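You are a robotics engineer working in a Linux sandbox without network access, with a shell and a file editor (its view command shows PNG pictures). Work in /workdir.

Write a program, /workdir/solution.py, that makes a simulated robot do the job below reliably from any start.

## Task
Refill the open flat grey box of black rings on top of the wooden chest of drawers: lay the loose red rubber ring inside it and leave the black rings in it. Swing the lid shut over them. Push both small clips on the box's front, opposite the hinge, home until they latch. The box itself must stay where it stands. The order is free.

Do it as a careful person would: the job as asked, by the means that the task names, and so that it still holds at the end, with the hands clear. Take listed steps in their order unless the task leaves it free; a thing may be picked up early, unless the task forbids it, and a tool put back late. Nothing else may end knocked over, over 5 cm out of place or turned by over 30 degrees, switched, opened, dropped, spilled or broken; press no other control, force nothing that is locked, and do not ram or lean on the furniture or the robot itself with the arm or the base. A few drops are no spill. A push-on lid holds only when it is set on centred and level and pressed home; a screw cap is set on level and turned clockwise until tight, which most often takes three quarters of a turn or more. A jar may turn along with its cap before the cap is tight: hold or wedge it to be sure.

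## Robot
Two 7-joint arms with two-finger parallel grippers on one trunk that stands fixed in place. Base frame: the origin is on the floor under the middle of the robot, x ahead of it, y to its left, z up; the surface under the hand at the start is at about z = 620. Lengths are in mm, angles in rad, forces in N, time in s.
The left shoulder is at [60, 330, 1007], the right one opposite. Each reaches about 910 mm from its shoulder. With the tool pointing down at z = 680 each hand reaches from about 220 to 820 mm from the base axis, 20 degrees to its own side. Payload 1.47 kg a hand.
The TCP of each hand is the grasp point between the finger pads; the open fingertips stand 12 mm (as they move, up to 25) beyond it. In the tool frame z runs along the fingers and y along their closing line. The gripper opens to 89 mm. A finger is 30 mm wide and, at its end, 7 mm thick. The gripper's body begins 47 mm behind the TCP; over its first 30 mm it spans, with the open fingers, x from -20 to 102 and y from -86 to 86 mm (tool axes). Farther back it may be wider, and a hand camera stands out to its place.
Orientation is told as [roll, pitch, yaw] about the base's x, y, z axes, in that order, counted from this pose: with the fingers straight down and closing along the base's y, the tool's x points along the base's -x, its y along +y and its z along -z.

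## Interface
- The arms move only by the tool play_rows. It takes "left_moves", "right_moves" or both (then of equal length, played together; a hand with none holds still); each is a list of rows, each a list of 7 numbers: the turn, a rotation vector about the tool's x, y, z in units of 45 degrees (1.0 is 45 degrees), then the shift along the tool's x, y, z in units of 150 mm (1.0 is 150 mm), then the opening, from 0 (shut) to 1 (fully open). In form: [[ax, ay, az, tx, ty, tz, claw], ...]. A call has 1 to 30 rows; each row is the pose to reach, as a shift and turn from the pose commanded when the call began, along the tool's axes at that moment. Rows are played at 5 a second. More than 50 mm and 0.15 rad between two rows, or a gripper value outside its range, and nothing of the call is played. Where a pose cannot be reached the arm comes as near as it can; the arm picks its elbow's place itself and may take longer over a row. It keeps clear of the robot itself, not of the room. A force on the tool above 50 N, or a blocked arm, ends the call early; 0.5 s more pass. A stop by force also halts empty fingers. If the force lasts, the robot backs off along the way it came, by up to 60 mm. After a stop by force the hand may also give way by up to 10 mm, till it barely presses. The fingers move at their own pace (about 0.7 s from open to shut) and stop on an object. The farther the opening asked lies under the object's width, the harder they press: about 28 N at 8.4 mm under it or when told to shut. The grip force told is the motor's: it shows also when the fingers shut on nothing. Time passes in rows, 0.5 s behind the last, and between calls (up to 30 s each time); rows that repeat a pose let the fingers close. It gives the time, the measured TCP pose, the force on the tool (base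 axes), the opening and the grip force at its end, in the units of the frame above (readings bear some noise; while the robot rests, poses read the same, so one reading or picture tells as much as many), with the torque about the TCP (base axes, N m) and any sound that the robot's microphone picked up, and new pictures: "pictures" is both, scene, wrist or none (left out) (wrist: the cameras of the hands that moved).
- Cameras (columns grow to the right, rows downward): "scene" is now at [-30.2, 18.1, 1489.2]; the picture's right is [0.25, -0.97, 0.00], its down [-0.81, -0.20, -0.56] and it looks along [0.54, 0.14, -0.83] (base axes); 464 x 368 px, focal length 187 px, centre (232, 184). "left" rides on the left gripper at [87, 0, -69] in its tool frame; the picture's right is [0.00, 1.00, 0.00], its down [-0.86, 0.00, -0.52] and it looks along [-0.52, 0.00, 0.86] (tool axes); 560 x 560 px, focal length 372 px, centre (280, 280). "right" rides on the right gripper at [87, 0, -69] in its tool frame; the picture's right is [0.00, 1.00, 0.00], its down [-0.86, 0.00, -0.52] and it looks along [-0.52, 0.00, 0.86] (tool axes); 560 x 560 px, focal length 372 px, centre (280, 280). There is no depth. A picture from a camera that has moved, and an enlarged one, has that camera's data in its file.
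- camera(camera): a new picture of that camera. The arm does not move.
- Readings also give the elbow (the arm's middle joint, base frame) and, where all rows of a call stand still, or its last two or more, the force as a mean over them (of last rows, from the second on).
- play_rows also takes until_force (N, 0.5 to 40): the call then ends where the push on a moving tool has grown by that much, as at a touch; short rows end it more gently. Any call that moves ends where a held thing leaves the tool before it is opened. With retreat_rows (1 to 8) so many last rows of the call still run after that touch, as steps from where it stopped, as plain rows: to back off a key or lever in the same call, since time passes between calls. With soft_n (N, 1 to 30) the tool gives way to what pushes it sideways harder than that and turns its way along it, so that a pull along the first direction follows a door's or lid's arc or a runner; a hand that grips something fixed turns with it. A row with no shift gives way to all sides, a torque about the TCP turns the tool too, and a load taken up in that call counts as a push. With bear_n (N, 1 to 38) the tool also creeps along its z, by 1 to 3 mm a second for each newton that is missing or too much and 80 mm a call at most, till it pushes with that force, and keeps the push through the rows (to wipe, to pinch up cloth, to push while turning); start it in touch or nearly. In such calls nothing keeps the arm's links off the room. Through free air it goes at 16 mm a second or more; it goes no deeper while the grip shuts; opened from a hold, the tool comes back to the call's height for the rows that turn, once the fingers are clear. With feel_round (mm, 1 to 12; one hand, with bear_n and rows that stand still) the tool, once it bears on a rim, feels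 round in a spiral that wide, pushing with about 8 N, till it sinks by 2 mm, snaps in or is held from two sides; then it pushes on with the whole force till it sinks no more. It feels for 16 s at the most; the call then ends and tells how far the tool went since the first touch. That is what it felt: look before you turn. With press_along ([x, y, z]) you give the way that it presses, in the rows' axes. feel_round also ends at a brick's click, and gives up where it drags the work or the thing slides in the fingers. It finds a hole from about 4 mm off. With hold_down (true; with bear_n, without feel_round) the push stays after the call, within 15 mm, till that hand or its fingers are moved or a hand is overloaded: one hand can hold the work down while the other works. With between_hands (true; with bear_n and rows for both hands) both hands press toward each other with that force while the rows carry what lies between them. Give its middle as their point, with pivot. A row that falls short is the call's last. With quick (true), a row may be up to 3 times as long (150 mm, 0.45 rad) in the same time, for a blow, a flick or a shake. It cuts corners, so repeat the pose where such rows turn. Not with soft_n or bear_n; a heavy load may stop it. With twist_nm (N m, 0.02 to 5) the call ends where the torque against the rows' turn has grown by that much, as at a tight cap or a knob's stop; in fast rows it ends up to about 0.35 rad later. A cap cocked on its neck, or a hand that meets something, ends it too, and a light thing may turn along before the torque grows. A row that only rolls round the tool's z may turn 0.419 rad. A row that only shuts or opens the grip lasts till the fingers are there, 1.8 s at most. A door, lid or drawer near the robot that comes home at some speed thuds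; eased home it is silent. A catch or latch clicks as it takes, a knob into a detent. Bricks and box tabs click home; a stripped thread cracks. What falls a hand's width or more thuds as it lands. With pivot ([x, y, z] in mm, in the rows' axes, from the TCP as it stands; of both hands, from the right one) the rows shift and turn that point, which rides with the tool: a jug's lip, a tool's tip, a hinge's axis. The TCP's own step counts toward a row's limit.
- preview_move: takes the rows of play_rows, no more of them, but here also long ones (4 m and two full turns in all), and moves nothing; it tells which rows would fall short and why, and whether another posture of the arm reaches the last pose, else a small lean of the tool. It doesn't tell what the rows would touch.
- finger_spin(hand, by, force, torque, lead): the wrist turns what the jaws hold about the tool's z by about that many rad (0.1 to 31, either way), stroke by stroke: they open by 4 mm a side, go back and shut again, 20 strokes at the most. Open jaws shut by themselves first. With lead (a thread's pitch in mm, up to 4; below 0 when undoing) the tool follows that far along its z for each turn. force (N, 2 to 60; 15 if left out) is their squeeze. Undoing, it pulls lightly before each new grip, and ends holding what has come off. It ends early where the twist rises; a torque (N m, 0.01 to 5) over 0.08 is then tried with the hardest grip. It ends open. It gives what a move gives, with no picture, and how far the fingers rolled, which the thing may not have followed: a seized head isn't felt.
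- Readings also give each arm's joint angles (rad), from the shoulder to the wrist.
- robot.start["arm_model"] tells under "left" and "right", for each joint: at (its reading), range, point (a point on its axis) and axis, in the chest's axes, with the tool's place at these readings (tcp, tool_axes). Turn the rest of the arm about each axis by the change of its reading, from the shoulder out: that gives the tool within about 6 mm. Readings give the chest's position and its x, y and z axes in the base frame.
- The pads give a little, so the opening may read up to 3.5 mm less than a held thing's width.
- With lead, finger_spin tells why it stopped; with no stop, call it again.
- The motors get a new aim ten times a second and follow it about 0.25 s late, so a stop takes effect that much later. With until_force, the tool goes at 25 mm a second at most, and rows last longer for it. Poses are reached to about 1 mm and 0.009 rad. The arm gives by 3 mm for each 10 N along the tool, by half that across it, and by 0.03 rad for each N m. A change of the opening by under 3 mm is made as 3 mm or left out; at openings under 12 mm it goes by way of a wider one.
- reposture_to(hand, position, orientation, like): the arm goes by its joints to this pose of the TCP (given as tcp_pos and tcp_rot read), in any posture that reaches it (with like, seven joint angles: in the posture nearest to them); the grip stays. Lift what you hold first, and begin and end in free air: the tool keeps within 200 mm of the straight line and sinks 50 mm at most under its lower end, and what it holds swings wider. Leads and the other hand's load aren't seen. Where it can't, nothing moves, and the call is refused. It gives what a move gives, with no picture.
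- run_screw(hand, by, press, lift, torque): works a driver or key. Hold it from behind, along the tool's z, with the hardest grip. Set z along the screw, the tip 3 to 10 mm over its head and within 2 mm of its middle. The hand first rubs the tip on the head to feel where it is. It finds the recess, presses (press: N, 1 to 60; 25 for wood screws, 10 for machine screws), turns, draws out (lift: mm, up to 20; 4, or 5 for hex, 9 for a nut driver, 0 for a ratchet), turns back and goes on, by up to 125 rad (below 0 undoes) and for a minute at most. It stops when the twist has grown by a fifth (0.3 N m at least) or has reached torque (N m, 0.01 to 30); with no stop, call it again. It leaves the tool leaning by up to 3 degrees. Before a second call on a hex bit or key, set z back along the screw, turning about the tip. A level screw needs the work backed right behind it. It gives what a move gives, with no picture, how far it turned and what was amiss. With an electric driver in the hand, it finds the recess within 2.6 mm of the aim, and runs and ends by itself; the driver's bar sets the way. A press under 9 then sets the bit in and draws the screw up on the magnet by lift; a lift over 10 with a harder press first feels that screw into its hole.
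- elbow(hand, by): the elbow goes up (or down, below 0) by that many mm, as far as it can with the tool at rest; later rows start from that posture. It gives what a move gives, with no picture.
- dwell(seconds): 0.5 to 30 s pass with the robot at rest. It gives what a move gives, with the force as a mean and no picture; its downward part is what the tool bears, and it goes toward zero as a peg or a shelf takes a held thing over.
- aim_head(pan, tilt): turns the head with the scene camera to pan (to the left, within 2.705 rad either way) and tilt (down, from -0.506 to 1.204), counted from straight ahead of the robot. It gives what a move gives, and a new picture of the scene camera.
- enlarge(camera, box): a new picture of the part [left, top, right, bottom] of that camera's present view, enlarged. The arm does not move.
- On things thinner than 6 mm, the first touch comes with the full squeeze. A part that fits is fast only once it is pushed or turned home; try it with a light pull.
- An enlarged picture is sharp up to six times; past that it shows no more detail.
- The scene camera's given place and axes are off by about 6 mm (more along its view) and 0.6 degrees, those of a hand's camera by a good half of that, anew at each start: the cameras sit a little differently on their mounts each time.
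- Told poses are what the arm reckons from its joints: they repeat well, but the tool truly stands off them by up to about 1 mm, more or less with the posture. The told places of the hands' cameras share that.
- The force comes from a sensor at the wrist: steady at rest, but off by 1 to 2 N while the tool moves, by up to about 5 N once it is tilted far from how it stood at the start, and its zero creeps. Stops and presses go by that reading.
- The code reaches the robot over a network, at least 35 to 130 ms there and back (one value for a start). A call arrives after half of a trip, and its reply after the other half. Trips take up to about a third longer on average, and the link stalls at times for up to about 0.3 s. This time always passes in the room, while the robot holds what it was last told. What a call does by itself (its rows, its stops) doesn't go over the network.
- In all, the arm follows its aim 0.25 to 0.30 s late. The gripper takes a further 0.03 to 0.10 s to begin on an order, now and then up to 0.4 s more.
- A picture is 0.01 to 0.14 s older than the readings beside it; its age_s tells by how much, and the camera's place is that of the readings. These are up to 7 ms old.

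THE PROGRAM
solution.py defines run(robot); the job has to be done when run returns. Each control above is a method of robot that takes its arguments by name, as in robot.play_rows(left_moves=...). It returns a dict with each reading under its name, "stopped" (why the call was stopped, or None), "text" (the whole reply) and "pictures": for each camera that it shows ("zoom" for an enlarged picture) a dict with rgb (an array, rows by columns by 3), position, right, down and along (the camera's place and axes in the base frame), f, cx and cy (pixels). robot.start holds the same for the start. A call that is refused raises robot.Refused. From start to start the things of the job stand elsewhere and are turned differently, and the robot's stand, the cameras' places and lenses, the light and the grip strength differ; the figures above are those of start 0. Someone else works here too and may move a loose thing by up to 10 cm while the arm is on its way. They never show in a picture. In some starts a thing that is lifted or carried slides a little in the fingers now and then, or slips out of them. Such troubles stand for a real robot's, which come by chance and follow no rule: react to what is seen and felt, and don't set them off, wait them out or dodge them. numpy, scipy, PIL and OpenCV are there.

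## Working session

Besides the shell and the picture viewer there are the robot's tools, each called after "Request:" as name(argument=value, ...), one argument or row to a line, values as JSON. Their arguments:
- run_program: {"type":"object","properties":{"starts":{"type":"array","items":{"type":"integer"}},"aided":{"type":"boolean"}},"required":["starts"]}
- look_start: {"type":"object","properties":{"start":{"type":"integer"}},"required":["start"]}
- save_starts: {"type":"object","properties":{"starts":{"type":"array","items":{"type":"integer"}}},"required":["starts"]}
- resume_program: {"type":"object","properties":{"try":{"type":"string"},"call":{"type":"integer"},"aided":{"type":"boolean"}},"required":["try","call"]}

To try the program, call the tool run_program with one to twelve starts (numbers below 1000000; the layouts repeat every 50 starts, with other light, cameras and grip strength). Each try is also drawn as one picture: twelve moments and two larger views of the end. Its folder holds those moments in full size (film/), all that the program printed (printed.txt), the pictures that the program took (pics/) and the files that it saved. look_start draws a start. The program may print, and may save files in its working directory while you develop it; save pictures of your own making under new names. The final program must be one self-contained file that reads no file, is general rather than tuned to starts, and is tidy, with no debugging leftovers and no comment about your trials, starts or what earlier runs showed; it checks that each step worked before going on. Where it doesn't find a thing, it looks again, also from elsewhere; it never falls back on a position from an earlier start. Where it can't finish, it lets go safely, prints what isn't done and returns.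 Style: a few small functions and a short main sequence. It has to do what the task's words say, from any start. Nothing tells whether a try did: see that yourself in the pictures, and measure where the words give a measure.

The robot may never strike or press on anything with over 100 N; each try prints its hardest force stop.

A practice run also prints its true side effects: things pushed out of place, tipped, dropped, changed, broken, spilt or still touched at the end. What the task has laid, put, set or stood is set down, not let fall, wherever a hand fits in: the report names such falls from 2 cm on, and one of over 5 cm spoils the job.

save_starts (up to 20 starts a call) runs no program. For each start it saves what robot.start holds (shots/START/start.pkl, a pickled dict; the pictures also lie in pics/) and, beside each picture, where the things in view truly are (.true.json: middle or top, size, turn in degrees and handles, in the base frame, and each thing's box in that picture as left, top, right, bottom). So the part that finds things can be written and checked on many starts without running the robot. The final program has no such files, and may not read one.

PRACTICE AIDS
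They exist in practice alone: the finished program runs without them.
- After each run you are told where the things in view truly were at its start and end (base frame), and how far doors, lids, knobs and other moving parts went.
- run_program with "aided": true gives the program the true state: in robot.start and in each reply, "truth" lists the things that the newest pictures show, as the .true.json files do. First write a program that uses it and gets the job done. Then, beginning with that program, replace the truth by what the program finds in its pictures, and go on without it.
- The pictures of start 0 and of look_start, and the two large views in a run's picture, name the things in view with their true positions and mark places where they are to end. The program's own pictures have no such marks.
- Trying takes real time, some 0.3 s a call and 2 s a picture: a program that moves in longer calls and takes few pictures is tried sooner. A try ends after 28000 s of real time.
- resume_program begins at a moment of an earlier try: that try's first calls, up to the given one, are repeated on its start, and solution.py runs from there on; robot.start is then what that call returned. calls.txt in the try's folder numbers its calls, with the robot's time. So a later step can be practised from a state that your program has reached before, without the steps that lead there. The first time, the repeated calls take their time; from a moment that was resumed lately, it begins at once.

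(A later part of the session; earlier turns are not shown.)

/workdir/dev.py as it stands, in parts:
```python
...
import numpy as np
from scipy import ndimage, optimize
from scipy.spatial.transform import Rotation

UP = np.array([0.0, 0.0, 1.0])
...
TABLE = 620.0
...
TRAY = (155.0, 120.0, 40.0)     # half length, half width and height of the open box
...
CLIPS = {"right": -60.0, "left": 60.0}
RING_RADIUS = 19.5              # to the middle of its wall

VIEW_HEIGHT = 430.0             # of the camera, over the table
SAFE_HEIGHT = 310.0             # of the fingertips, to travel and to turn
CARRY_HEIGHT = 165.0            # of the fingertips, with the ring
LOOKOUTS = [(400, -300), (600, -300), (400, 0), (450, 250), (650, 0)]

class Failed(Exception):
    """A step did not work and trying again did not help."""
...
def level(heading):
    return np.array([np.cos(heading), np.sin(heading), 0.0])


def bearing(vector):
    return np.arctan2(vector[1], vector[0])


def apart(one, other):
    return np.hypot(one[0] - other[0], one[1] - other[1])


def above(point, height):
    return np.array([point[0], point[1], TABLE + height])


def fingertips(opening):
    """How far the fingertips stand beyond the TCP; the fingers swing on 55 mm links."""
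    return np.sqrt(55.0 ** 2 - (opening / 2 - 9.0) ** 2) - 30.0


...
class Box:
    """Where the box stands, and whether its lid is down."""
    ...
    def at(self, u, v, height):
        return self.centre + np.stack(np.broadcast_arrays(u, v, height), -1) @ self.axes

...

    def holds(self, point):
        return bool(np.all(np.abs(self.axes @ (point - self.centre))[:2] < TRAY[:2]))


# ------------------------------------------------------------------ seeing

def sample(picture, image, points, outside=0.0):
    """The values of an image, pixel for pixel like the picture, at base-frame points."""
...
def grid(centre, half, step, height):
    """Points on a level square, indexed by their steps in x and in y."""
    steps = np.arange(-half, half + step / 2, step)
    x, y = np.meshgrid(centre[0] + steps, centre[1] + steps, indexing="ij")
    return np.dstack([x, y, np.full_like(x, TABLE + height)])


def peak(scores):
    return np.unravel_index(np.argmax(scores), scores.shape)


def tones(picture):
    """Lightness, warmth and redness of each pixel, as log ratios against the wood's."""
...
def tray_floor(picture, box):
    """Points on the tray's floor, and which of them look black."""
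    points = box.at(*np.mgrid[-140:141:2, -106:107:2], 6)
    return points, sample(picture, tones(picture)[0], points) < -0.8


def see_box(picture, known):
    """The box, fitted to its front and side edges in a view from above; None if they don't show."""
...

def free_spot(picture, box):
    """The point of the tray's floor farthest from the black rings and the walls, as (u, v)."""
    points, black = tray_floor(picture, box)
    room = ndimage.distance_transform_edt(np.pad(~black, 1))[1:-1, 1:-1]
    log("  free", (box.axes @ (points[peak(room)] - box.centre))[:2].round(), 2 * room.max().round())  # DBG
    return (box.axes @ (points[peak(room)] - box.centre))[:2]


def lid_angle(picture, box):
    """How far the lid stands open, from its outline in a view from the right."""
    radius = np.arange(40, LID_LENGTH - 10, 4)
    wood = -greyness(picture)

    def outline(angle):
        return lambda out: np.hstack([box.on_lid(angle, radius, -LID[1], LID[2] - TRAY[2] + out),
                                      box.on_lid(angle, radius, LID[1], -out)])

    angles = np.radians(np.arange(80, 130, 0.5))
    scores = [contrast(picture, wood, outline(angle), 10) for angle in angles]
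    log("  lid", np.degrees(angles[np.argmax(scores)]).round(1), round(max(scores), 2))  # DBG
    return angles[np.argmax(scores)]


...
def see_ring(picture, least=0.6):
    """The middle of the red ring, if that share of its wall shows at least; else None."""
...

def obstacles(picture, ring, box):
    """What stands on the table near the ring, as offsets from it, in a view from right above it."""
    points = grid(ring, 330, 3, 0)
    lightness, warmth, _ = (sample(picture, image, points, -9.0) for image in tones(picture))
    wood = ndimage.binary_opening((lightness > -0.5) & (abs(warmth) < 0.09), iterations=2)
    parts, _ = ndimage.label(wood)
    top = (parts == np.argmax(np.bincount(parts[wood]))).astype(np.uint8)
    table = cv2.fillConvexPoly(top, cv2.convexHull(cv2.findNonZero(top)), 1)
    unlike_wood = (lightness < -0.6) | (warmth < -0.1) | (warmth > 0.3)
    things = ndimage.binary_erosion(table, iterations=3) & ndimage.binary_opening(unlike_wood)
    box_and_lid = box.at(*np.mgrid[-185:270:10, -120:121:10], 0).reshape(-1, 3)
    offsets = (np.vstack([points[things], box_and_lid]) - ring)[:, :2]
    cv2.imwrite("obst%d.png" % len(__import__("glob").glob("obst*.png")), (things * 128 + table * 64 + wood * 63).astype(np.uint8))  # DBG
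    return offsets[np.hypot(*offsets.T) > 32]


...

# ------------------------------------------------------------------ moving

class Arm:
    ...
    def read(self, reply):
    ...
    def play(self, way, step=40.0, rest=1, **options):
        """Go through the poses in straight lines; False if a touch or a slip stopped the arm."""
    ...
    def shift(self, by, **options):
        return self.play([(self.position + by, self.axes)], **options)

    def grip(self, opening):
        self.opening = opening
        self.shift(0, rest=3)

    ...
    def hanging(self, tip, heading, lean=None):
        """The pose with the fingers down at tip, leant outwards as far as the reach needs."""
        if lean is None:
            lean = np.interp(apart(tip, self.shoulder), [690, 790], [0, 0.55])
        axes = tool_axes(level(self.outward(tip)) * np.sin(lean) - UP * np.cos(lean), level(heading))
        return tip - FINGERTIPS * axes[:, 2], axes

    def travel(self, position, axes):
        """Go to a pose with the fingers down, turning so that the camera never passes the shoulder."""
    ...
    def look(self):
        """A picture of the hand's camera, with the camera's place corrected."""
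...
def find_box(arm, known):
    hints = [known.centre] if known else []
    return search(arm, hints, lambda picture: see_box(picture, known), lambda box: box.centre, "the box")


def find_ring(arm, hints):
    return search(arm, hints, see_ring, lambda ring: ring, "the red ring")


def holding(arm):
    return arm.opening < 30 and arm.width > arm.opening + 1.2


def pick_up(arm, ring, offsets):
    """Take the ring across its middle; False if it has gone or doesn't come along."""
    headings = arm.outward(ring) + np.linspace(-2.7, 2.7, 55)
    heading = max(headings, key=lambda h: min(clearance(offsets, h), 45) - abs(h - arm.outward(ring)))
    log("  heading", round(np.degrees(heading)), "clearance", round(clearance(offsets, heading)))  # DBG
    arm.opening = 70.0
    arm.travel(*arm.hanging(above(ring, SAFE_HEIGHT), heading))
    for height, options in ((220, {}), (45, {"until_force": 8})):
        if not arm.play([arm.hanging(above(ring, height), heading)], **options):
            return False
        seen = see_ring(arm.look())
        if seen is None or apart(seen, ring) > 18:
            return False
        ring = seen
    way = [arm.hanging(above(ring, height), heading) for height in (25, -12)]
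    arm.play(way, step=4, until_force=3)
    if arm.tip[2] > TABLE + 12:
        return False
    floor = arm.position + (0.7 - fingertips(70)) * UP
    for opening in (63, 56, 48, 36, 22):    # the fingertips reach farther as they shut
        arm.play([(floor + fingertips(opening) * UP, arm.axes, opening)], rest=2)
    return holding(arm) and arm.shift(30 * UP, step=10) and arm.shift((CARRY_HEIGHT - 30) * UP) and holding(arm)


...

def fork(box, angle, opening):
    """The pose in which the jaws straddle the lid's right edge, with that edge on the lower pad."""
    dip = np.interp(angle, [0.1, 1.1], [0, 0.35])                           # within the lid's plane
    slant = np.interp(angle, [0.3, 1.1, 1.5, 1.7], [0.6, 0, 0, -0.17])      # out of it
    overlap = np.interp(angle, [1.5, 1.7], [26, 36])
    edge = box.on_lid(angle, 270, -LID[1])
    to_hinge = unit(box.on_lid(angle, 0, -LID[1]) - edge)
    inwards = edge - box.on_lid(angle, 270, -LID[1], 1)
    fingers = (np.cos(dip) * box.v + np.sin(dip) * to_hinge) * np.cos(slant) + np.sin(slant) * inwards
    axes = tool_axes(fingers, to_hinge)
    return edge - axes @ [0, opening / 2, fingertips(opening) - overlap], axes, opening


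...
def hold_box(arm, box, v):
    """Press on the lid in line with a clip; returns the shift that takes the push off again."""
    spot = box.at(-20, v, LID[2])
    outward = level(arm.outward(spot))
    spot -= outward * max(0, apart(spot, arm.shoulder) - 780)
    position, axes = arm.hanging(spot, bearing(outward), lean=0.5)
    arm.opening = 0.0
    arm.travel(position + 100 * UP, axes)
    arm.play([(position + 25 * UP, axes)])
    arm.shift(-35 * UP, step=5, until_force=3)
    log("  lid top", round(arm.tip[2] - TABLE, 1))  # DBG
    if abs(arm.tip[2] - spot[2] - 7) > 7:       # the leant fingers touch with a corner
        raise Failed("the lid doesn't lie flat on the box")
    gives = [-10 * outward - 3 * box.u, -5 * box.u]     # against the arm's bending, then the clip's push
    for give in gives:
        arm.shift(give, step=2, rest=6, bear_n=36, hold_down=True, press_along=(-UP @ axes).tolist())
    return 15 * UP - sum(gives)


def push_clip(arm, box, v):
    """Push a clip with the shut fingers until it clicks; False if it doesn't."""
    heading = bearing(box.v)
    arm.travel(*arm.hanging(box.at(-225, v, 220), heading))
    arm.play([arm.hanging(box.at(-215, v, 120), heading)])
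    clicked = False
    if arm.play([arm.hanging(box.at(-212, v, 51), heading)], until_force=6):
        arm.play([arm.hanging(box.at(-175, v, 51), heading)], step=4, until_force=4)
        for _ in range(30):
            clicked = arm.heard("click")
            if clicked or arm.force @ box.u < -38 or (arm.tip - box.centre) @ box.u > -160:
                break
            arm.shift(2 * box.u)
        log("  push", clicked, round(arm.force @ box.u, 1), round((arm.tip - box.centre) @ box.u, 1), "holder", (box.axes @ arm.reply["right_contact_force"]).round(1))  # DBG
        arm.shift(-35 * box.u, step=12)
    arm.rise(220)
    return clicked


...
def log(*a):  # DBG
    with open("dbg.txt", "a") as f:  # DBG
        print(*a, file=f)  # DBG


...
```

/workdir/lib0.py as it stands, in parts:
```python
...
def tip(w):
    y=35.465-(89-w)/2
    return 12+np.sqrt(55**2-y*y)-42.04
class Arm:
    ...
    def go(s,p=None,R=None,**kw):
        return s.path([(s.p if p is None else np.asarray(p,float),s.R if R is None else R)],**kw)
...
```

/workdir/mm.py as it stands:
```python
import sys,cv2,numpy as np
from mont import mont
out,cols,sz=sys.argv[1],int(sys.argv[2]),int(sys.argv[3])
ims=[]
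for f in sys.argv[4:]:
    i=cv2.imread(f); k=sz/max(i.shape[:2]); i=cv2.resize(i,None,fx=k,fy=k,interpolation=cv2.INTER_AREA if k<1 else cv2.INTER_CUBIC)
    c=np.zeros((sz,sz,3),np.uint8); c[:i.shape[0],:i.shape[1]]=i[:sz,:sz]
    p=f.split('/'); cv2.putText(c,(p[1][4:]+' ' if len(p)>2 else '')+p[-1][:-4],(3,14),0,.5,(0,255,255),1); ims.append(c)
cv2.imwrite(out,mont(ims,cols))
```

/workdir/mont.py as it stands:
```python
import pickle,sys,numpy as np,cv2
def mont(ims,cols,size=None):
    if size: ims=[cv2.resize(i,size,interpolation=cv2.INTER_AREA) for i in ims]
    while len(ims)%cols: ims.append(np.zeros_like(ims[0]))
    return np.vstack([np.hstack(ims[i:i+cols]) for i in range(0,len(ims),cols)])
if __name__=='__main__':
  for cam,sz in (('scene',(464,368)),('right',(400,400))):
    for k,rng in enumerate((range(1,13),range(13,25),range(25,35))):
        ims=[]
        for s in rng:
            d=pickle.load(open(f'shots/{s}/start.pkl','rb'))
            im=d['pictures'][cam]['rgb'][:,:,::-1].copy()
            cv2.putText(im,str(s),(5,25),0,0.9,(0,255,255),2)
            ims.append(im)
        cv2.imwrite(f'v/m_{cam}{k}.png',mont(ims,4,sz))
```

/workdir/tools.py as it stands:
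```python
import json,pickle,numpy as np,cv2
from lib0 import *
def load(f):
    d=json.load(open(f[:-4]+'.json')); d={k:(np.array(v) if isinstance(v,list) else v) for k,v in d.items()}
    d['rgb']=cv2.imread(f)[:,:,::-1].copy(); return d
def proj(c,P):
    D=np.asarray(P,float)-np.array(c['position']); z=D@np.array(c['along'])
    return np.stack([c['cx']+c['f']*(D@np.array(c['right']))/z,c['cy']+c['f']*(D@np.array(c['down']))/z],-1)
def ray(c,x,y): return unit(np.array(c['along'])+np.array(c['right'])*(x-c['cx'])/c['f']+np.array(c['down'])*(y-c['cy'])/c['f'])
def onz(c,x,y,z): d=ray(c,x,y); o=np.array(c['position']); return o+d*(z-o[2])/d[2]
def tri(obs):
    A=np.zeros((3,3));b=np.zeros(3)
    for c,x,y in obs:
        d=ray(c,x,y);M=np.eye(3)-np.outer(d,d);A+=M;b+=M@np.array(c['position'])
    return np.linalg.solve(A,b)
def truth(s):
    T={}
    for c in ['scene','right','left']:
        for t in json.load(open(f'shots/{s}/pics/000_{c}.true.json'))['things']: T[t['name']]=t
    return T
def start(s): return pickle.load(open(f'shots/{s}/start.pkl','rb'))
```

```bash
cd /workdir && python3 - <<'E'
s=open('dev.py').read()
def rep(a,b,new):
    global s
    i=s.index(a); j=s.index(b,i); s=s[:i]+new+s[j:]
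s=s.replace('from scipy import ndimage, optimize\n','from scipy import ndimage, optimize, spatial\n')
rep('VIEW_HEIGHT = ','LOOKOUTS','''BOTTLE_CAPS = 130.0             # their height

VIEW_HEIGHT = 430.0             # of the camera, over the table
SAFE_HEIGHT = 310.0             # of the fingertips, to travel and to turn
''')
s=s.replace("RING_RADIUS = 19.5              # to the middle of its wall\n\n","RING_RADIUS = 19.5              # to the middle of its wall\n")
rep('    def holds(self, point):','\n\n# ------------------------------------------------------------------ seeing','''    def beyond(self, points):
        """How far points lie outside the tray's walls; below 0 they are inside."""
        return np.max(np.abs((points - self.centre) @ self.axes[:2].T) - TRAY[:2], axis=-1)
''')
rep('def free_spot','def lid_angle','''def free_spot(picture, box):
    """The point of the tray's floor farthest from the black rings and the walls."""
    points, black = tray_floor(picture, box)
    return points[peak(ndimage.distance_transform_edt(np.pad(~black, 1))[1:-1, 1:-1])]


''')
rep('def obstacles','# ------------------------------------------------------------------ moving','''def things_seen(picture):
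    """The places of the table on which something stands, in a view from above."""
    lightness, warmth, _ = tones(picture)
    wood = ndimage.binary_opening((lightness > -0.5) & (abs(warmth) < 0.09), iterations=5)
    parts, _ = ndimage.label(wood)
    top = (parts == np.argmax(np.bincount(parts[wood]))).astype(np.uint8)
    table = cv2.fillConvexPoly(top, cv2.convexHull(cv2.findNonZero(top)), 1)
    down, right = (np.indices(top.shape).T - [picture["cy"], picture["cx"]]).T / picture["f"]
    own_fingers = (down > 0.12) & (abs(right) > 0.3) | (down > 0.66)
    in_view = ndimage.binary_erosion(table, iterations=8) & ~own_fingers
    caps = warmth < -0.45       # all that shows of a clear bottle
    bodies = ((lightness < -0.6) | (warmth < -0.1) | (warmth > 0.3)) & ~caps
    places = []
    for mask, height in ((bodies, 0), (caps, BOTTLE_CAPS)):
        points = grid(picture["position"], 330, 6, height)
        mask = ndimage.binary_opening(mask & in_view, iterations=2)
        places.append(points[sample(picture, mask.astype(float), points) > 0.5])
    return np.vstack(places)


# ---------------------------------------------------------------- planning

def room(things, places, heading):
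    """How clear of things the gripper's body is over each place: 1 at a touch, 1.3 at the most."""
    scaled = np.column_stack([level(heading) / 71, level(heading + np.pi / 2) / 86])
    body = places + 31 * level(heading)
    return np.minimum(spatial.KDTree(things @ scaled).query(body @ scaled, p=np.inf)[0], 1.3)


def plan_carry(arm, ring, ring_view, box, box_view):
    """The heading in which to take the ring, and its way into the box.

    The way runs low, so that a ring that slips out neither falls nor rolls far;
    only where there is no room for that it goes over the bottles.
    """
    spot = free_spot(box_view, box)
    gate = spot - box.v * (box.v @ (spot - box.centre) + TRAY[1] + 50)
    by_box = things_seen(box_view)
    things = np.vstack([things_seen(ring_view), by_box[(by_box - box.centre) @ box.u < TRAY[0]]])
    things = things[(box.beyond(things) > 25) & (apart(things.T, ring) > 38)]
    tall = np.vstack([things, *(box.at(u, np.arange(-v, v + 1, 10), 0) for u, v in ((-185, 80), (170, 120), (210, 120)))])
    walls = box.at(*np.mgrid[-150:151:10, -120:121:10], 0).reshape(-1, 3)

    corners = grid((ring + gate) / 2, 210, 30, 0).reshape(-1, 3)
    legs = [np.linspace(a, b, 9, axis=1) for a, b in ((ring, corners), (corners, gate), (gate + 0 * corners, spot))]
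    ways = np.hstack(legs)
    lengths = apart(corners.T, ring) + apart(corners.T, gate)
    outwards = sorted([arm.outward(ring), arm.outward(spot)])
    choices = []
    for heading in np.arange(outwards[1] - 2.7, outwards[0] + 2.7, 0.1):
        to_take = room(np.vstack([tall, walls]), ring, heading)
        to_carry = room(tall, ways, heading).min(axis=1)
        best = np.argmax(to_carry - lengths / 1000)
        merit = 2 * to_take + to_carry[best] - lengths[best] / 1000 - abs(heading - np.mean(outwards)) / 40
        choices.append((merit, heading, best, to_carry[best] > min(to_take, 1.1) - 0.03))
    _, heading, best, stays_low = max(choices)
    plan_dbg(ring, box, tall, ways[best], heading, stays_low, room(np.vstack([tall, walls]), ring, heading), room(tall, ways[best], heading).min())  # DBG
    if stays_low:
        return heading, [above(p, np.interp(box.beyond(p), [70, 130], [46, 14])) for p in ways[best]]
    return heading, [above(ring, 165), above(spot, 165), above(spot, 46)]


''')
rep('def pick_up','def fork','''def pick_up(arm, ring, heading):
    """Take the ring across its middle; False if it has gone or doesn't come along."""
    arm.opening = 70.0
    arm.travel(*arm.hanging(above(ring, SAFE_HEIGHT), heading))
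    for height, options in ((220, {}), (45, {"until_force": 8})):
        if not arm.play([arm.hanging(above(ring, height), heading)], **options):
            return False
        seen = see_ring(arm.look())
        if seen is None or apart(seen, ring) > 18:
            return False
        ring = seen
    way = [arm.hanging(above(ring, height), heading) for height in (25, -12)]
    arm.play(way, step=4, until_force=3)
    if arm.tip[2] > TABLE + 5:
        return False
    floor = arm.position - (fingertips(70) + SEAT) * UP
    for opening in (63, 56, 48, 36, 22):    # the fingertips reach farther as they shut
        arm.play([(floor + fingertips(opening) * UP, arm.axes, opening)], rest=2)
    return holding(arm) and arm.shift(12 * UP, step=6) and holding(arm)


SEAT = 1.0


def set_down(arm):
    """Lower the ring until it touches, and let go."""
    arm.shift(UP * (TABLE - 12 - arm.tip[2]), step=5, until_force=3)
    arm.shift(1.5 * UP)
    arm.grip(58.0)
    arm.shift(40 * UP, step=10)


def refill(arm, box, hints):
    """Bring the red ring into the box, taking it up anew whenever it is moved or slips out."""
    for _ in range(12):
        box, box_view = find_box(arm, box)
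        ring = see_ring(box_view)
        if ring is not None and box.beyond(ring) < 0:
            return box
        if box.shut:
            raise Failed("the lid is down")
        ring, ring_view = find_ring(arm, hints if ring is None else [ring])
        if box.beyond(ring) > 0:
            heading, way = plan_carry(arm, ring, ring_view, box, box_view)
            if pick_up(arm, ring, heading):
                arm.play([arm.hanging(place, heading) for place in way], step=25)
            if holding(arm):
                set_down(arm)
        hints = [arm.tip, ring]
    raise Failed("the ring can't be taken or doesn't stay in the fingers")


''')
rep('    gives = [-10 * outward','def push_clip','''    gives = [-8 * outward - 4 * box.u, -5 * box.u]     # against the arm's bending, then the clip's push
    for give in gives:
        arm.shift(give, step=2, rest=6, bear_n=30, hold_down=True, press_along=(-UP @ axes).tolist())
    return 33 * UP - sum(gives)


''')
s=s.replace('''            if clicked or arm.force @ box.u < -38 or (arm.tip - box.centre) @ box.u > -160:''','''            let_go = arm.reply["right_contact_force"][2] < 15
            if clicked or let_go or arm.force @ box.u < -38 or (arm.tip - box.centre) @ box.u > -160:''')
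s+='''

def plan_dbg(ring, box, tall, way, heading, low, take, carry):  # DBG
    im = np.zeros((500, 500, 3), np.uint8)  # DBG
    px = lambda p: tuple(int(v) for v in (250 - (box.v @ (p - box.centre) + 150) / 2, 250 - box.u @ (p - box.centre) / 2))  # DBG
    for p in tall: cv2.circle(im, px(p), 1, (200, 200, 200))  # DBG
    cv2.rectangle(im, px(box.at(-155, -120, 0)), px(box.at(155, 120, 0)), (255, 100, 0))  # DBG
    for k, p in enumerate(way):  # DBG
        cv2.circle(im, px(p), 2, (0, 255, 0))  # DBG
        if k % 4 == 0: cv2.polylines(im, [np.array([px(p + a * level(heading) + b * level(heading + np.pi / 2)) for a, b in ((102, 86), (-40, 86), (-40, -86), (102, -86))])], True, (0, 120, 120))  # DBG
    cv2.circle(im, px(ring), 11, (0, 0, 255))  # DBG
    cv2.imwrite("plan%d.png" % len(__import__("glob").glob("plan*.png")), im)  # DBG
    log("  heading", round(np.degrees(heading)), "low", low, round(float(take), 2), round(float(carry), 2))  # DBG
'''
open('dev.py','w').write(s)
E
cp dev.py solution.py; cat > t5.py <<'E'
import sys,os,time,numpy as np,glob
from tools import load
import solution as S
class A:
    shoulder=np.array([60,-330,1007.])
    def outward(s,p): return S.bearing(p-s.shoulder)
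for f in glob.glob('plan*.png')+glob.glob('dbg.txt'): os.remove(f)
for d in sys.argv[1:]:
    d,a,b=(d.split(':')+['006','008'])[:3]
    bv=load(f'{d}/pics/{a}_right.png'); rv=load(f'{d}/pics/{b}_right.png')
    box=S.see_box(bv,S.Box(0,0,-.5)); ring=S.see_ring(rv); t=time.time()
    h,w=S.plan_carry(A(),ring,rv,box,bv); print(d,round(time.time()-t,1),open('dbg.txt').read().split('\n')[-2])
E
python3 t5.py runs/012_start{0,2,11} runs/013_start{10,15,20,23,25,27,28} runs/013_start15:031:033 runs/013_start15:081:083; python3 mm.py v/a.png 4 400 $(ls -v plan*.png)
```

```text
runs/012_start0 0.3   heading 49 low True 1.3 1.3
runs/012_start2 0.2   heading 157 low True 1.11 1.11
runs/012_start11 0.2   heading 167 low True 1.06 1.06
runs/013_start10 0.2   heading 85 low True 1.3 1.3
runs/013_start15 0.3   heading -133 low True 1.3 1.3
runs/013_start20 0.3   heading -14 low True 1.3 1.3
runs/013_start23 0.2   heading 159 low True 1.3 1.3Traceback (most recent call last):
  File "/workdir/t5.py", line 10, in <module>
    bv=load(f'{d}/pics/{a}_right.png'); rv=load(f'{d}/pics/{b}_right.png')
                                           ~~~~^^^^^^^^^^^^^^^^^^^^^^^^^^^
  File "/workdir/tools.py", line 4, in load
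    d=json.load(open(f[:-4]+'.json')); d={k:(np.array(v) if isinstance(v,list) else v) for k,v in d.items()}
                ~~~~^^^^^^^^^^^^^^^^
FileNotFoundError: [Errno 2] No such file or directory: 'runs/013_start25/pics/008_right.json'
```

View /workdir/v/a.png

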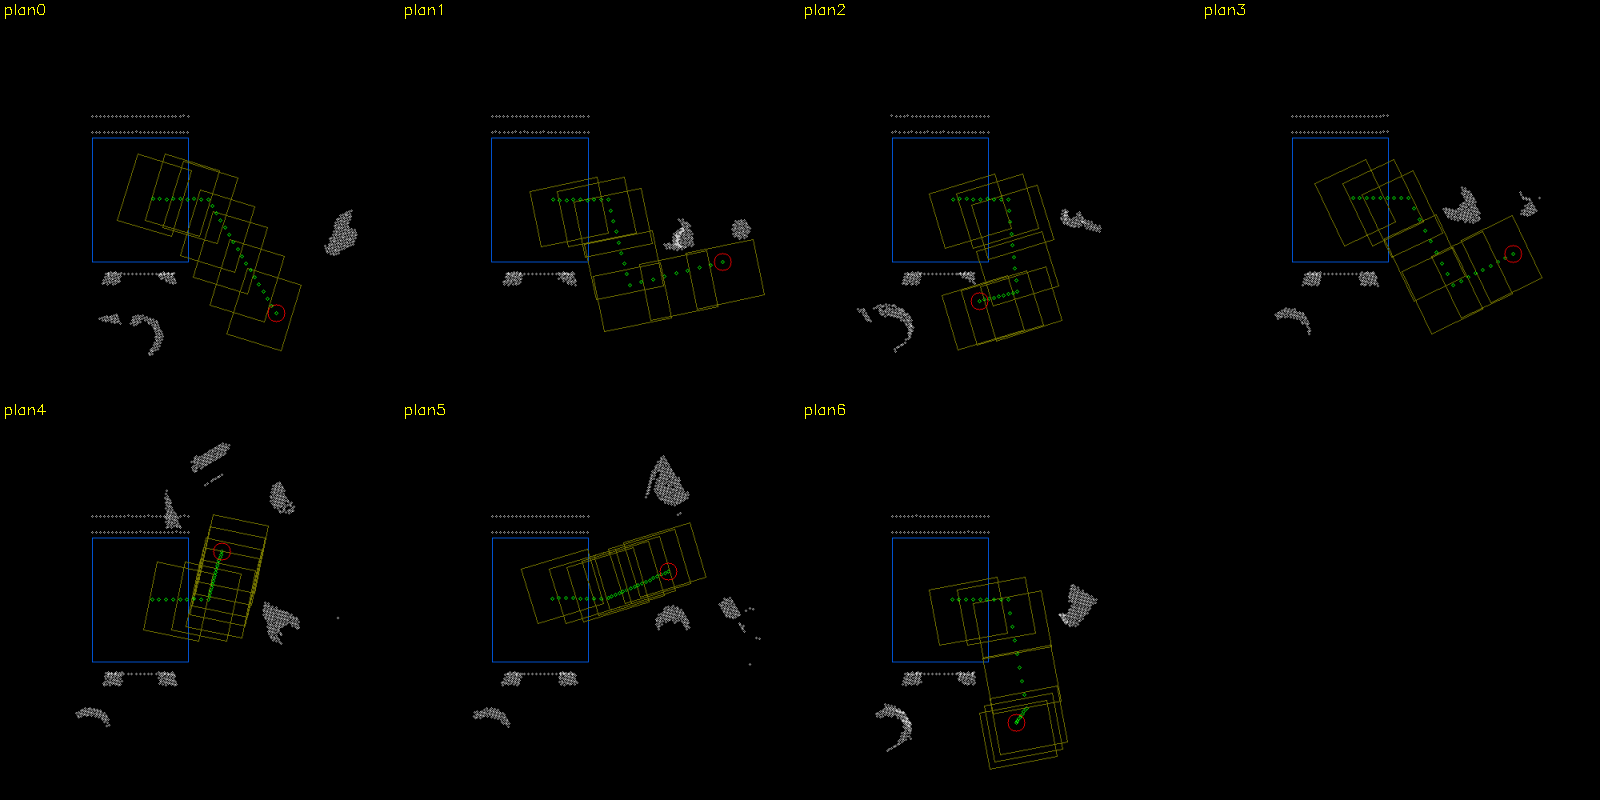

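Request:
run_program(
  starts=[15,2,0,20,33,3],
  aided=true,
)

```text
start 15: the program ran to its end; ended at 191 s after 84 calls; force stops 0; side effects: none; picture: runs/015_start15/film.png
truly, at the start (base frame, mm): silicone seal middle [648.0, -307.0, 623.0], turned 93.0 degrees; seal box middle [647.0, -68.0, 640.0], turned -121.0 degrees; seal box lid middle [847.0, -187.0, 803.0], turned to 110.0 degrees (shut 0.0, open 110.0); seal box left clip middle [528.0, 72.0, 664.0], turned to 30.0 degrees (shut 0.0, open 80.0); seal box right clip middle [467.0, -31.0, 664.0], turned to 30.0 degrees (shut 0.0, open 80.0); cap middle [450.0, -335.0, 749.0], turned 140.0 degrees
truly, at the end (base frame, mm): silicone seal middle [632.0, -97.0, 626.0], turned 89.0 degrees; seal box middle [647.0, -67.0, 640.0], turned -121.0 degrees; seal box lid middle [647.0, -67.0, 681.0], turned to -0.0 degrees (shut 0.0, open 110.0); seal box left clip middle [540.0, 67.0, 668.0], turned to 0.0 degrees (shut 0.0, open 80.0); seal box right clip middle [479.0, -36.0, 668.0], turned to 0.0 degrees (shut 0.0, open 80.0); cap middle [390.0, -465.0, 749.0], turned 90.0 degrees; cap middle [450.0, -335.0, 749.0], turned 140.0 degrees; sample bottle middle [390.0, -465.0, 688.0], turned 90.0 degrees; reagent bottle middle [450.0, -335.0, 688.0], turned 140.0 degrees
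truly, parts that move: seal box lid turns from 0 (shut) to 110 (open) degrees: 110 at the start, -0 to 110 on the way, -0 at the end; seal box left clip turns from 0 (shut) to 80 (open) degrees: 30 at the start, 0 to 30.1 on the way, 0 at the end; seal box right clip turns from 0 (shut) to 80 (open) degrees: 30 at the start, 0 to 30.1 on the way, 0 at the end; top sheet stock chest drawer slides from 0 (shut) to 613 (open) mm: 0 at the start, 0 to 0 on the way, 0 at the end; second sheet stock chest drawer slides from 0 (shut) to 613 (open) mm: 0 at the start, 0 to 0 on the way, 0 at the end; third sheet stock chest drawer slides from 0 (shut) to 613 (open) mm: 0 at the start, 0 to 0 on the way, 0 at the end; counting scale pan slides from -3 (shut) to 14 (open) mm: 0 at the start, 0 to 0 on the way, 0 at the end; battery charger switch turns from 0 (shut) to 90 (open) degrees: 0 at the start, 0 to 0 on the way, 0 at the end

start 2: the program ran to its end; ended at 191 s after 85 calls; force stops 0; side effects: none; picture: runs/015_start2/film.png
truly, at the start (base frame, mm): silicone seal middle [278.0, -317.0, 623.0], turned 92.0 degrees; seal box middle [666.0, -25.0, 640.0], turned -125.0 degrees; seal box lid middle [850.0, -153.0, 807.0], turned to 106.4 degrees (shut 0.0, open 110.0); seal box left clip middle [558.0, 123.0, 664.0], turned to 30.0 degrees (shut 0.0, open 80.0); seal box right clip middle [490.0, 25.0, 664.0], turned to 30.0 degrees (shut 0.0, open 80.0); cap middle [379.0, -270.0, 749.0], turned 140.0 degrees
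truly, at the end (base frame, mm): seal box middle [666.0, -24.0, 640.0], turned -125.0 degrees; seal box lid middle [666.0, -24.0, 681.0], turned to -0.0 degrees (shut 0.0, open 110.0); seal box left clip middle [569.0, 117.0, 668.0], turned to 0.0 degrees (shut 0.0, open 80.0); seal box right clip middle [501.0, 19.0, 668.0], turned to 0.0 degrees (shut 0.0, open 80.0); cap middle [319.0, -400.0, 749.0], turned 90.0 degrees; cap middle [379.0, -269.0, 749.0], turned 139.0 degrees; sample bottle middle [319.0, -400.0, 688.0], turned 90.0 degrees; reagent bottle middle [379.0, -269.0, 688.0], turned 139.0 degrees; ear defenders middle [379.0, 300.0, 661.0], turned 160.0 degrees
truly, parts that move: seal box lid turns from 0 (shut) to 110 (open) degrees: 106.4 at the start, -0 to 106.4 on the way, -0 at the end; seal box left clip turns from 0 (shut) to 80 (open) degrees: 30 at the start, -0 to 30.1 on the way, 0 at the end; seal box right clip turns from 0 (shut) to 80 (open) degrees: 30 at the start, -0 to 30.1 on the way, 0 at the end; top sheet stock chest drawer slides from 0 (shut) to 613 (open) mm: 0 at the start, 0 to 0 on the way, 0 at the end; second sheet stock chest drawer slides from 0 (shut) to 613 (open) mm: 0 at the start, 0 to 0 on the way, 0 at the end; third sheet stock chest drawer slides from 0 (shut) to 613 (open) mm: 0 at the start, 0 to 0 on the way, 0 at the end; counting scale pan slides from -3 (shut) to 14 (open) mm: 0 at the start, 0 to 0 on the way, 0 at the end

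start 0: the program ran to its end; ended at 192 s after 88 calls; force stops 0; side effects: none; picture: runs/015_start0/film.png
truly, at the start (base frame, mm): silicone seal middle [292.0, -11.0, 623.0], turned 85.0 degrees; seal box middle [682.0, 183.0, 640.0], turned -114.0 degrees; seal box lid middle [876.0, 96.0, 812.0], turned to 102.1 degrees (shut 0.0, open 110.0); seal box left clip middle [548.0, 308.0, 664.0], turned to 30.0 degrees (shut 0.0, open 80.0); seal box right clip middle [499.0, 199.0, 664.0], turned to 30.0 degrees (shut 0.0, open 80.0); cap middle [388.0, -220.0, 749.0], turned 140.0 degrees
truly, at the end (base frame, mm): silicone seal middle [674.0, 156.0, 626.0], turned 86.0 degrees; seal box middle [682.0, 184.0, 640.0], turned -114.0 degrees; seal box lid middle [682.0, 184.0, 681.0], turned to -0.0 degrees (shut 0.0, open 110.0); seal box left clip middle [561.0, 305.0, 668.0], turned to 0.0 degrees (shut 0.0, open 80.0); seal box right clip middle [511.0, 195.0, 668.0], turned to 0.0 degrees (shut 0.0, open 80.0); cap middle [328.0, -350.0, 749.0], turned 90.0 degrees; cap middle [388.0, -220.0, 749.0], turned 140.0 degrees; sample bottle middle [328.0, -350.0, 688.0], turned 90.0 degrees; ear defenders middle [388.0, 350.0, 661.0], turned 160.0 degrees
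truly, parts that move: seal box lid turns from 0 (shut) to 110 (open) degrees: 102.1 at the start, -0 to 102.1 on the way, -0 at the end; seal box left clip turns from 0 (shut) to 80 (open) degrees: 30 at the start, -0 to 30.1 on the way, 0 at the end; seal box right clip turns from 0 (shut) to 80 (open) degrees: 30 at the start, -0 to 30.1 on the way, 0 at the end; top sheet stock chest drawer slides from 0 (shut) to 613 (open) mm: 0 at the start, 0 to 0 on the way, 0 at the end; second sheet stock chest drawer slides from 0 (shut) to 613 (open) mm: 0 at the start, 0 to 0 on the way, 0 at the end; third sheet stock chest drawer slides from 0 (shut) to 613 (open) mm: 0 at the start, 0 to 0 on the way, 0 at the end; counting scale pan slides from -3 (shut) to 14 (open) mm: 0 at the start, 0 to 0 on the way, 0 at the end; bearing packer lid turns from 0 (shut) to 100 (open) degrees: -0 at the start, -0 to -0 on the way, -0 at the end

start 20: the program ran to its end; ended at 184 s after 83 calls; force stops 0; side effects: none; picture: runs/015_start20/film.png
truly, at the start (base frame, mm): silicone seal middle [593.0, -382.0, 623.0], turned -56.0 degrees; seal box middle [697.0, -70.0, 640.0], turned -121.0 degrees; seal box lid middle [897.0, -189.0, 803.0], turned to 110.0 degrees (shut 0.0, open 110.0); seal box left clip middle [578.0, 70.0, 664.0], turned to 30.0 degrees (shut 0.0, open 80.0); seal box right clip middle [517.0, -33.0, 664.0], turned to 30.0 degrees (shut 0.0, open 80.0); cap middle [500.0, -337.0, 749.0], turned 140.0 degrees
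truly, at the end (base frame, mm): seal box middle [697.0, -69.0, 640.0], turned -121.0 degrees; seal box lid middle [697.0, -69.0, 681.0], turned to -0.0 degrees (shut 0.0, open 110.0); seal box left clip middle [590.0, 65.0, 668.0], turned to 0.0 degrees (shut 0.0, open 80.0); seal box right clip middle [528.0, -39.0, 668.0], turned to 0.0 degrees (shut 0.0, open 80.0); cap middle [440.0, -467.0, 749.0], turned 90.0 degrees; cap middle [500.0, -337.0, 749.0], turned 140.0 degrees; sample bottle middle [440.0, -467.0, 688.0], turned 90.0 degrees; reagent bottle middle [500.0, -337.0, 688.0], turned 140.0 degrees
truly, parts that move: seal box lid turns from 0 (shut) to 110 (open) degrees: 110 at the start, -0 to 110 on the way, -0 at the end; seal box left clip turns from 0 (shut) to 80 (open) degrees: 30 at the start, -0 to 30.1 on the way, 0 at the end; seal box right clip turns from 0 (shut) to 80 (open) degrees: 30 at the start, -0 to 30.1 on the way, 0 at the end; top sheet stock chest drawer slides from 0 (shut) to 613 (open) mm: 0 at the start, 0 to 0 on the way, 0 at the end; top cutter cabinet drawer slides from 0 (shut) to 315 (open) mm: 0 at the start, 0 to 0 on the way, 0 at the end; second sheet stock chest drawer slides from 0 (shut) to 613 (open) mm: 0 at the start, 0 to 0 on the way, 0 at the end; third sheet stock chest drawer slides from 0 (shut) to 613 (open) mm: 0 at the start, 0 to 0 on the way, 0 at the end; counting scale pan slides from -3 (shut) to 14 (open) mm: 0 at the start, 0 to 0 on the way, 0 at the end

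start 33: the program ran to its end; ended at 185 s after 85 calls; force stops 0; side effects: none; picture: runs/015_start33/film.png
truly, at the start (base frame, mm): silicone seal middle [314.0, -381.0, 623.0], turned -3.0 degrees; seal box middle [647.0, -49.0, 640.0], turned -121.0 degrees; seal box lid middle [847.0, -168.0, 803.0], turned to 110.0 degrees (shut 0.0, open 110.0); seal box left clip middle [528.0, 91.0, 664.0], turned to 30.0 degrees (shut 0.0, open 80.0); seal box right clip middle [467.0, -12.0, 664.0], turned to 30.0 degrees (shut 0.0, open 80.0); cap middle [450.0, -316.0, 749.0], turned 140.0 degrees; cap middle [390.0, -446.0, 749.0], turned 90.0 degrees
truly, at the end (base frame, mm): seal box middle [647.0, -48.0, 640.0], turned -121.0 degrees; seal box lid middle [647.0, -48.0, 681.0], turned to -0.0 degrees (shut 0.0, open 110.0); seal box left clip middle [540.0, 86.0, 668.0], turned to 0.0 degrees (shut 0.0, open 80.0); seal box right clip middle [478.0, -17.0, 668.0], turned to 0.0 degrees (shut 0.0, open 80.0); cap middle [390.0, -446.0, 749.0], turned 90.0 degrees; cap middle [450.0, -316.0, 749.0], turned 140.0 degrees; sample bottle middle [390.0, -446.0, 688.0], turned 90.0 degrees; reagent bottle middle [450.0, -316.0, 688.0], turned 140.0 degrees
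truly, parts that move: seal box lid turns from 0 (shut) to 110 (open) degrees: 110 at the start, -0 to 110 on the way, -0 at the end; seal box left clip turns from 0 (shut) to 80 (open) degrees: 30 at the start, -0 to 30.1 on the way, 0 at the end; seal box right clip turns from 0 (shut) to 80 (open) degrees: 30 at the start, -0 to 30.1 on the way, 0 at the end; top sheet stock chest drawer slides from 0 (shut) to 613 (open) mm: 0 at the start, 0 to 0 on the way, 0 at the end; second sheet stock chest drawer slides from 0 (shut) to 613 (open) mm: 0 at the start, 0 to 0 on the way, 0 at the end; third sheet stock chest drawer slides from 0 (shut) to 613 (open) mm: 0 at the start, 0 to 0 on the way, 0 at the end; counting scale pan slides from -3 (shut) to 14 (open) mm: 0 at the start, 0 to 0 on the way, 0 at the end; battery charger switch turns from 0 (shut) to 90 (open) degrees: 0 at the start, 0 to 0 on the way, 0 at the end

start 3: the program ran to its end; ended at 190 s after 86 calls; force stops 0; side effects: none; picture: runs/015_start3/film.png
truly, at the start (base frame, mm): silicone seal middle [429.0, -312.0, 623.0], turned 166.0 degrees; seal box middle [604.0, -53.0, 640.0], turned -122.0 degrees; seal box lid middle [802.0, -176.0, 803.0], turned to 110.0 degrees (shut 0.0, open 110.0); seal box left clip middle [489.0, 90.0, 664.0], turned to 30.0 degrees (shut 0.0, open 80.0); seal box right clip middle [425.0, -12.0, 664.0], turned to 30.0 degrees (shut 0.0, open 80.0); cap middle [335.0, -270.0, 749.0], turned 140.0 degrees
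truly, at the end (base frame, mm): silicone seal middle [590.0, -74.0, 626.0], turned 170.0 degrees; seal box middle [604.0, -51.0, 640.0], turned -122.0 degrees; seal box lid middle [604.0, -51.0, 681.0], turned to -0.0 degrees (shut 0.0, open 110.0); seal box left clip middle [501.0, 86.0, 668.0], turned to 0.0 degrees (shut 0.0, open 80.0); seal box right clip middle [436.0, -16.0, 668.0], turned to 0.0 degrees (shut 0.0, open 80.0); cap middle [275.0, -400.0, 749.0], turned 90.0 degrees; cap middle [335.0, -270.0, 749.0], turned 140.0 degrees; sample bottle middle [275.0, -400.0, 688.0], turned 90.0 degrees; ear defenders middle [335.0, 300.0, 661.0], turned 160.0 degrees; reagent bottle middle [335.0, -270.0, 688.0], turned 140.0 degrees
truly, parts that move: seal box lid turns from 0 (shut) to 110 (open) degrees: 110 at the start, -0 to 110 on the way, -0 at the end; seal box left clip turns from 0 (shut) to 80 (open) degrees: 30 at the start, -0 to 30.1 on the way, 0 at the end; seal box right clip turns from 0 (shut) to 80 (open) degrees: 30 at the start, -0 to 30.1 on the way, 0 at the end; top sheet stock chest drawer slides from 0 (shut) to 613 (open) mm: 0 at the start, 0 to 0 on the way, 0 at the end; second sheet stock chest drawer slides from 0 (shut) to 613 (open) mm: 0 at the start, 0 to 0 on the way, 0 at the end; third sheet stock chest drawer slides from 0 (shut) to 613 (open) mm: 0 at the start, 0 to 0 on the way, 0 at the end
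```

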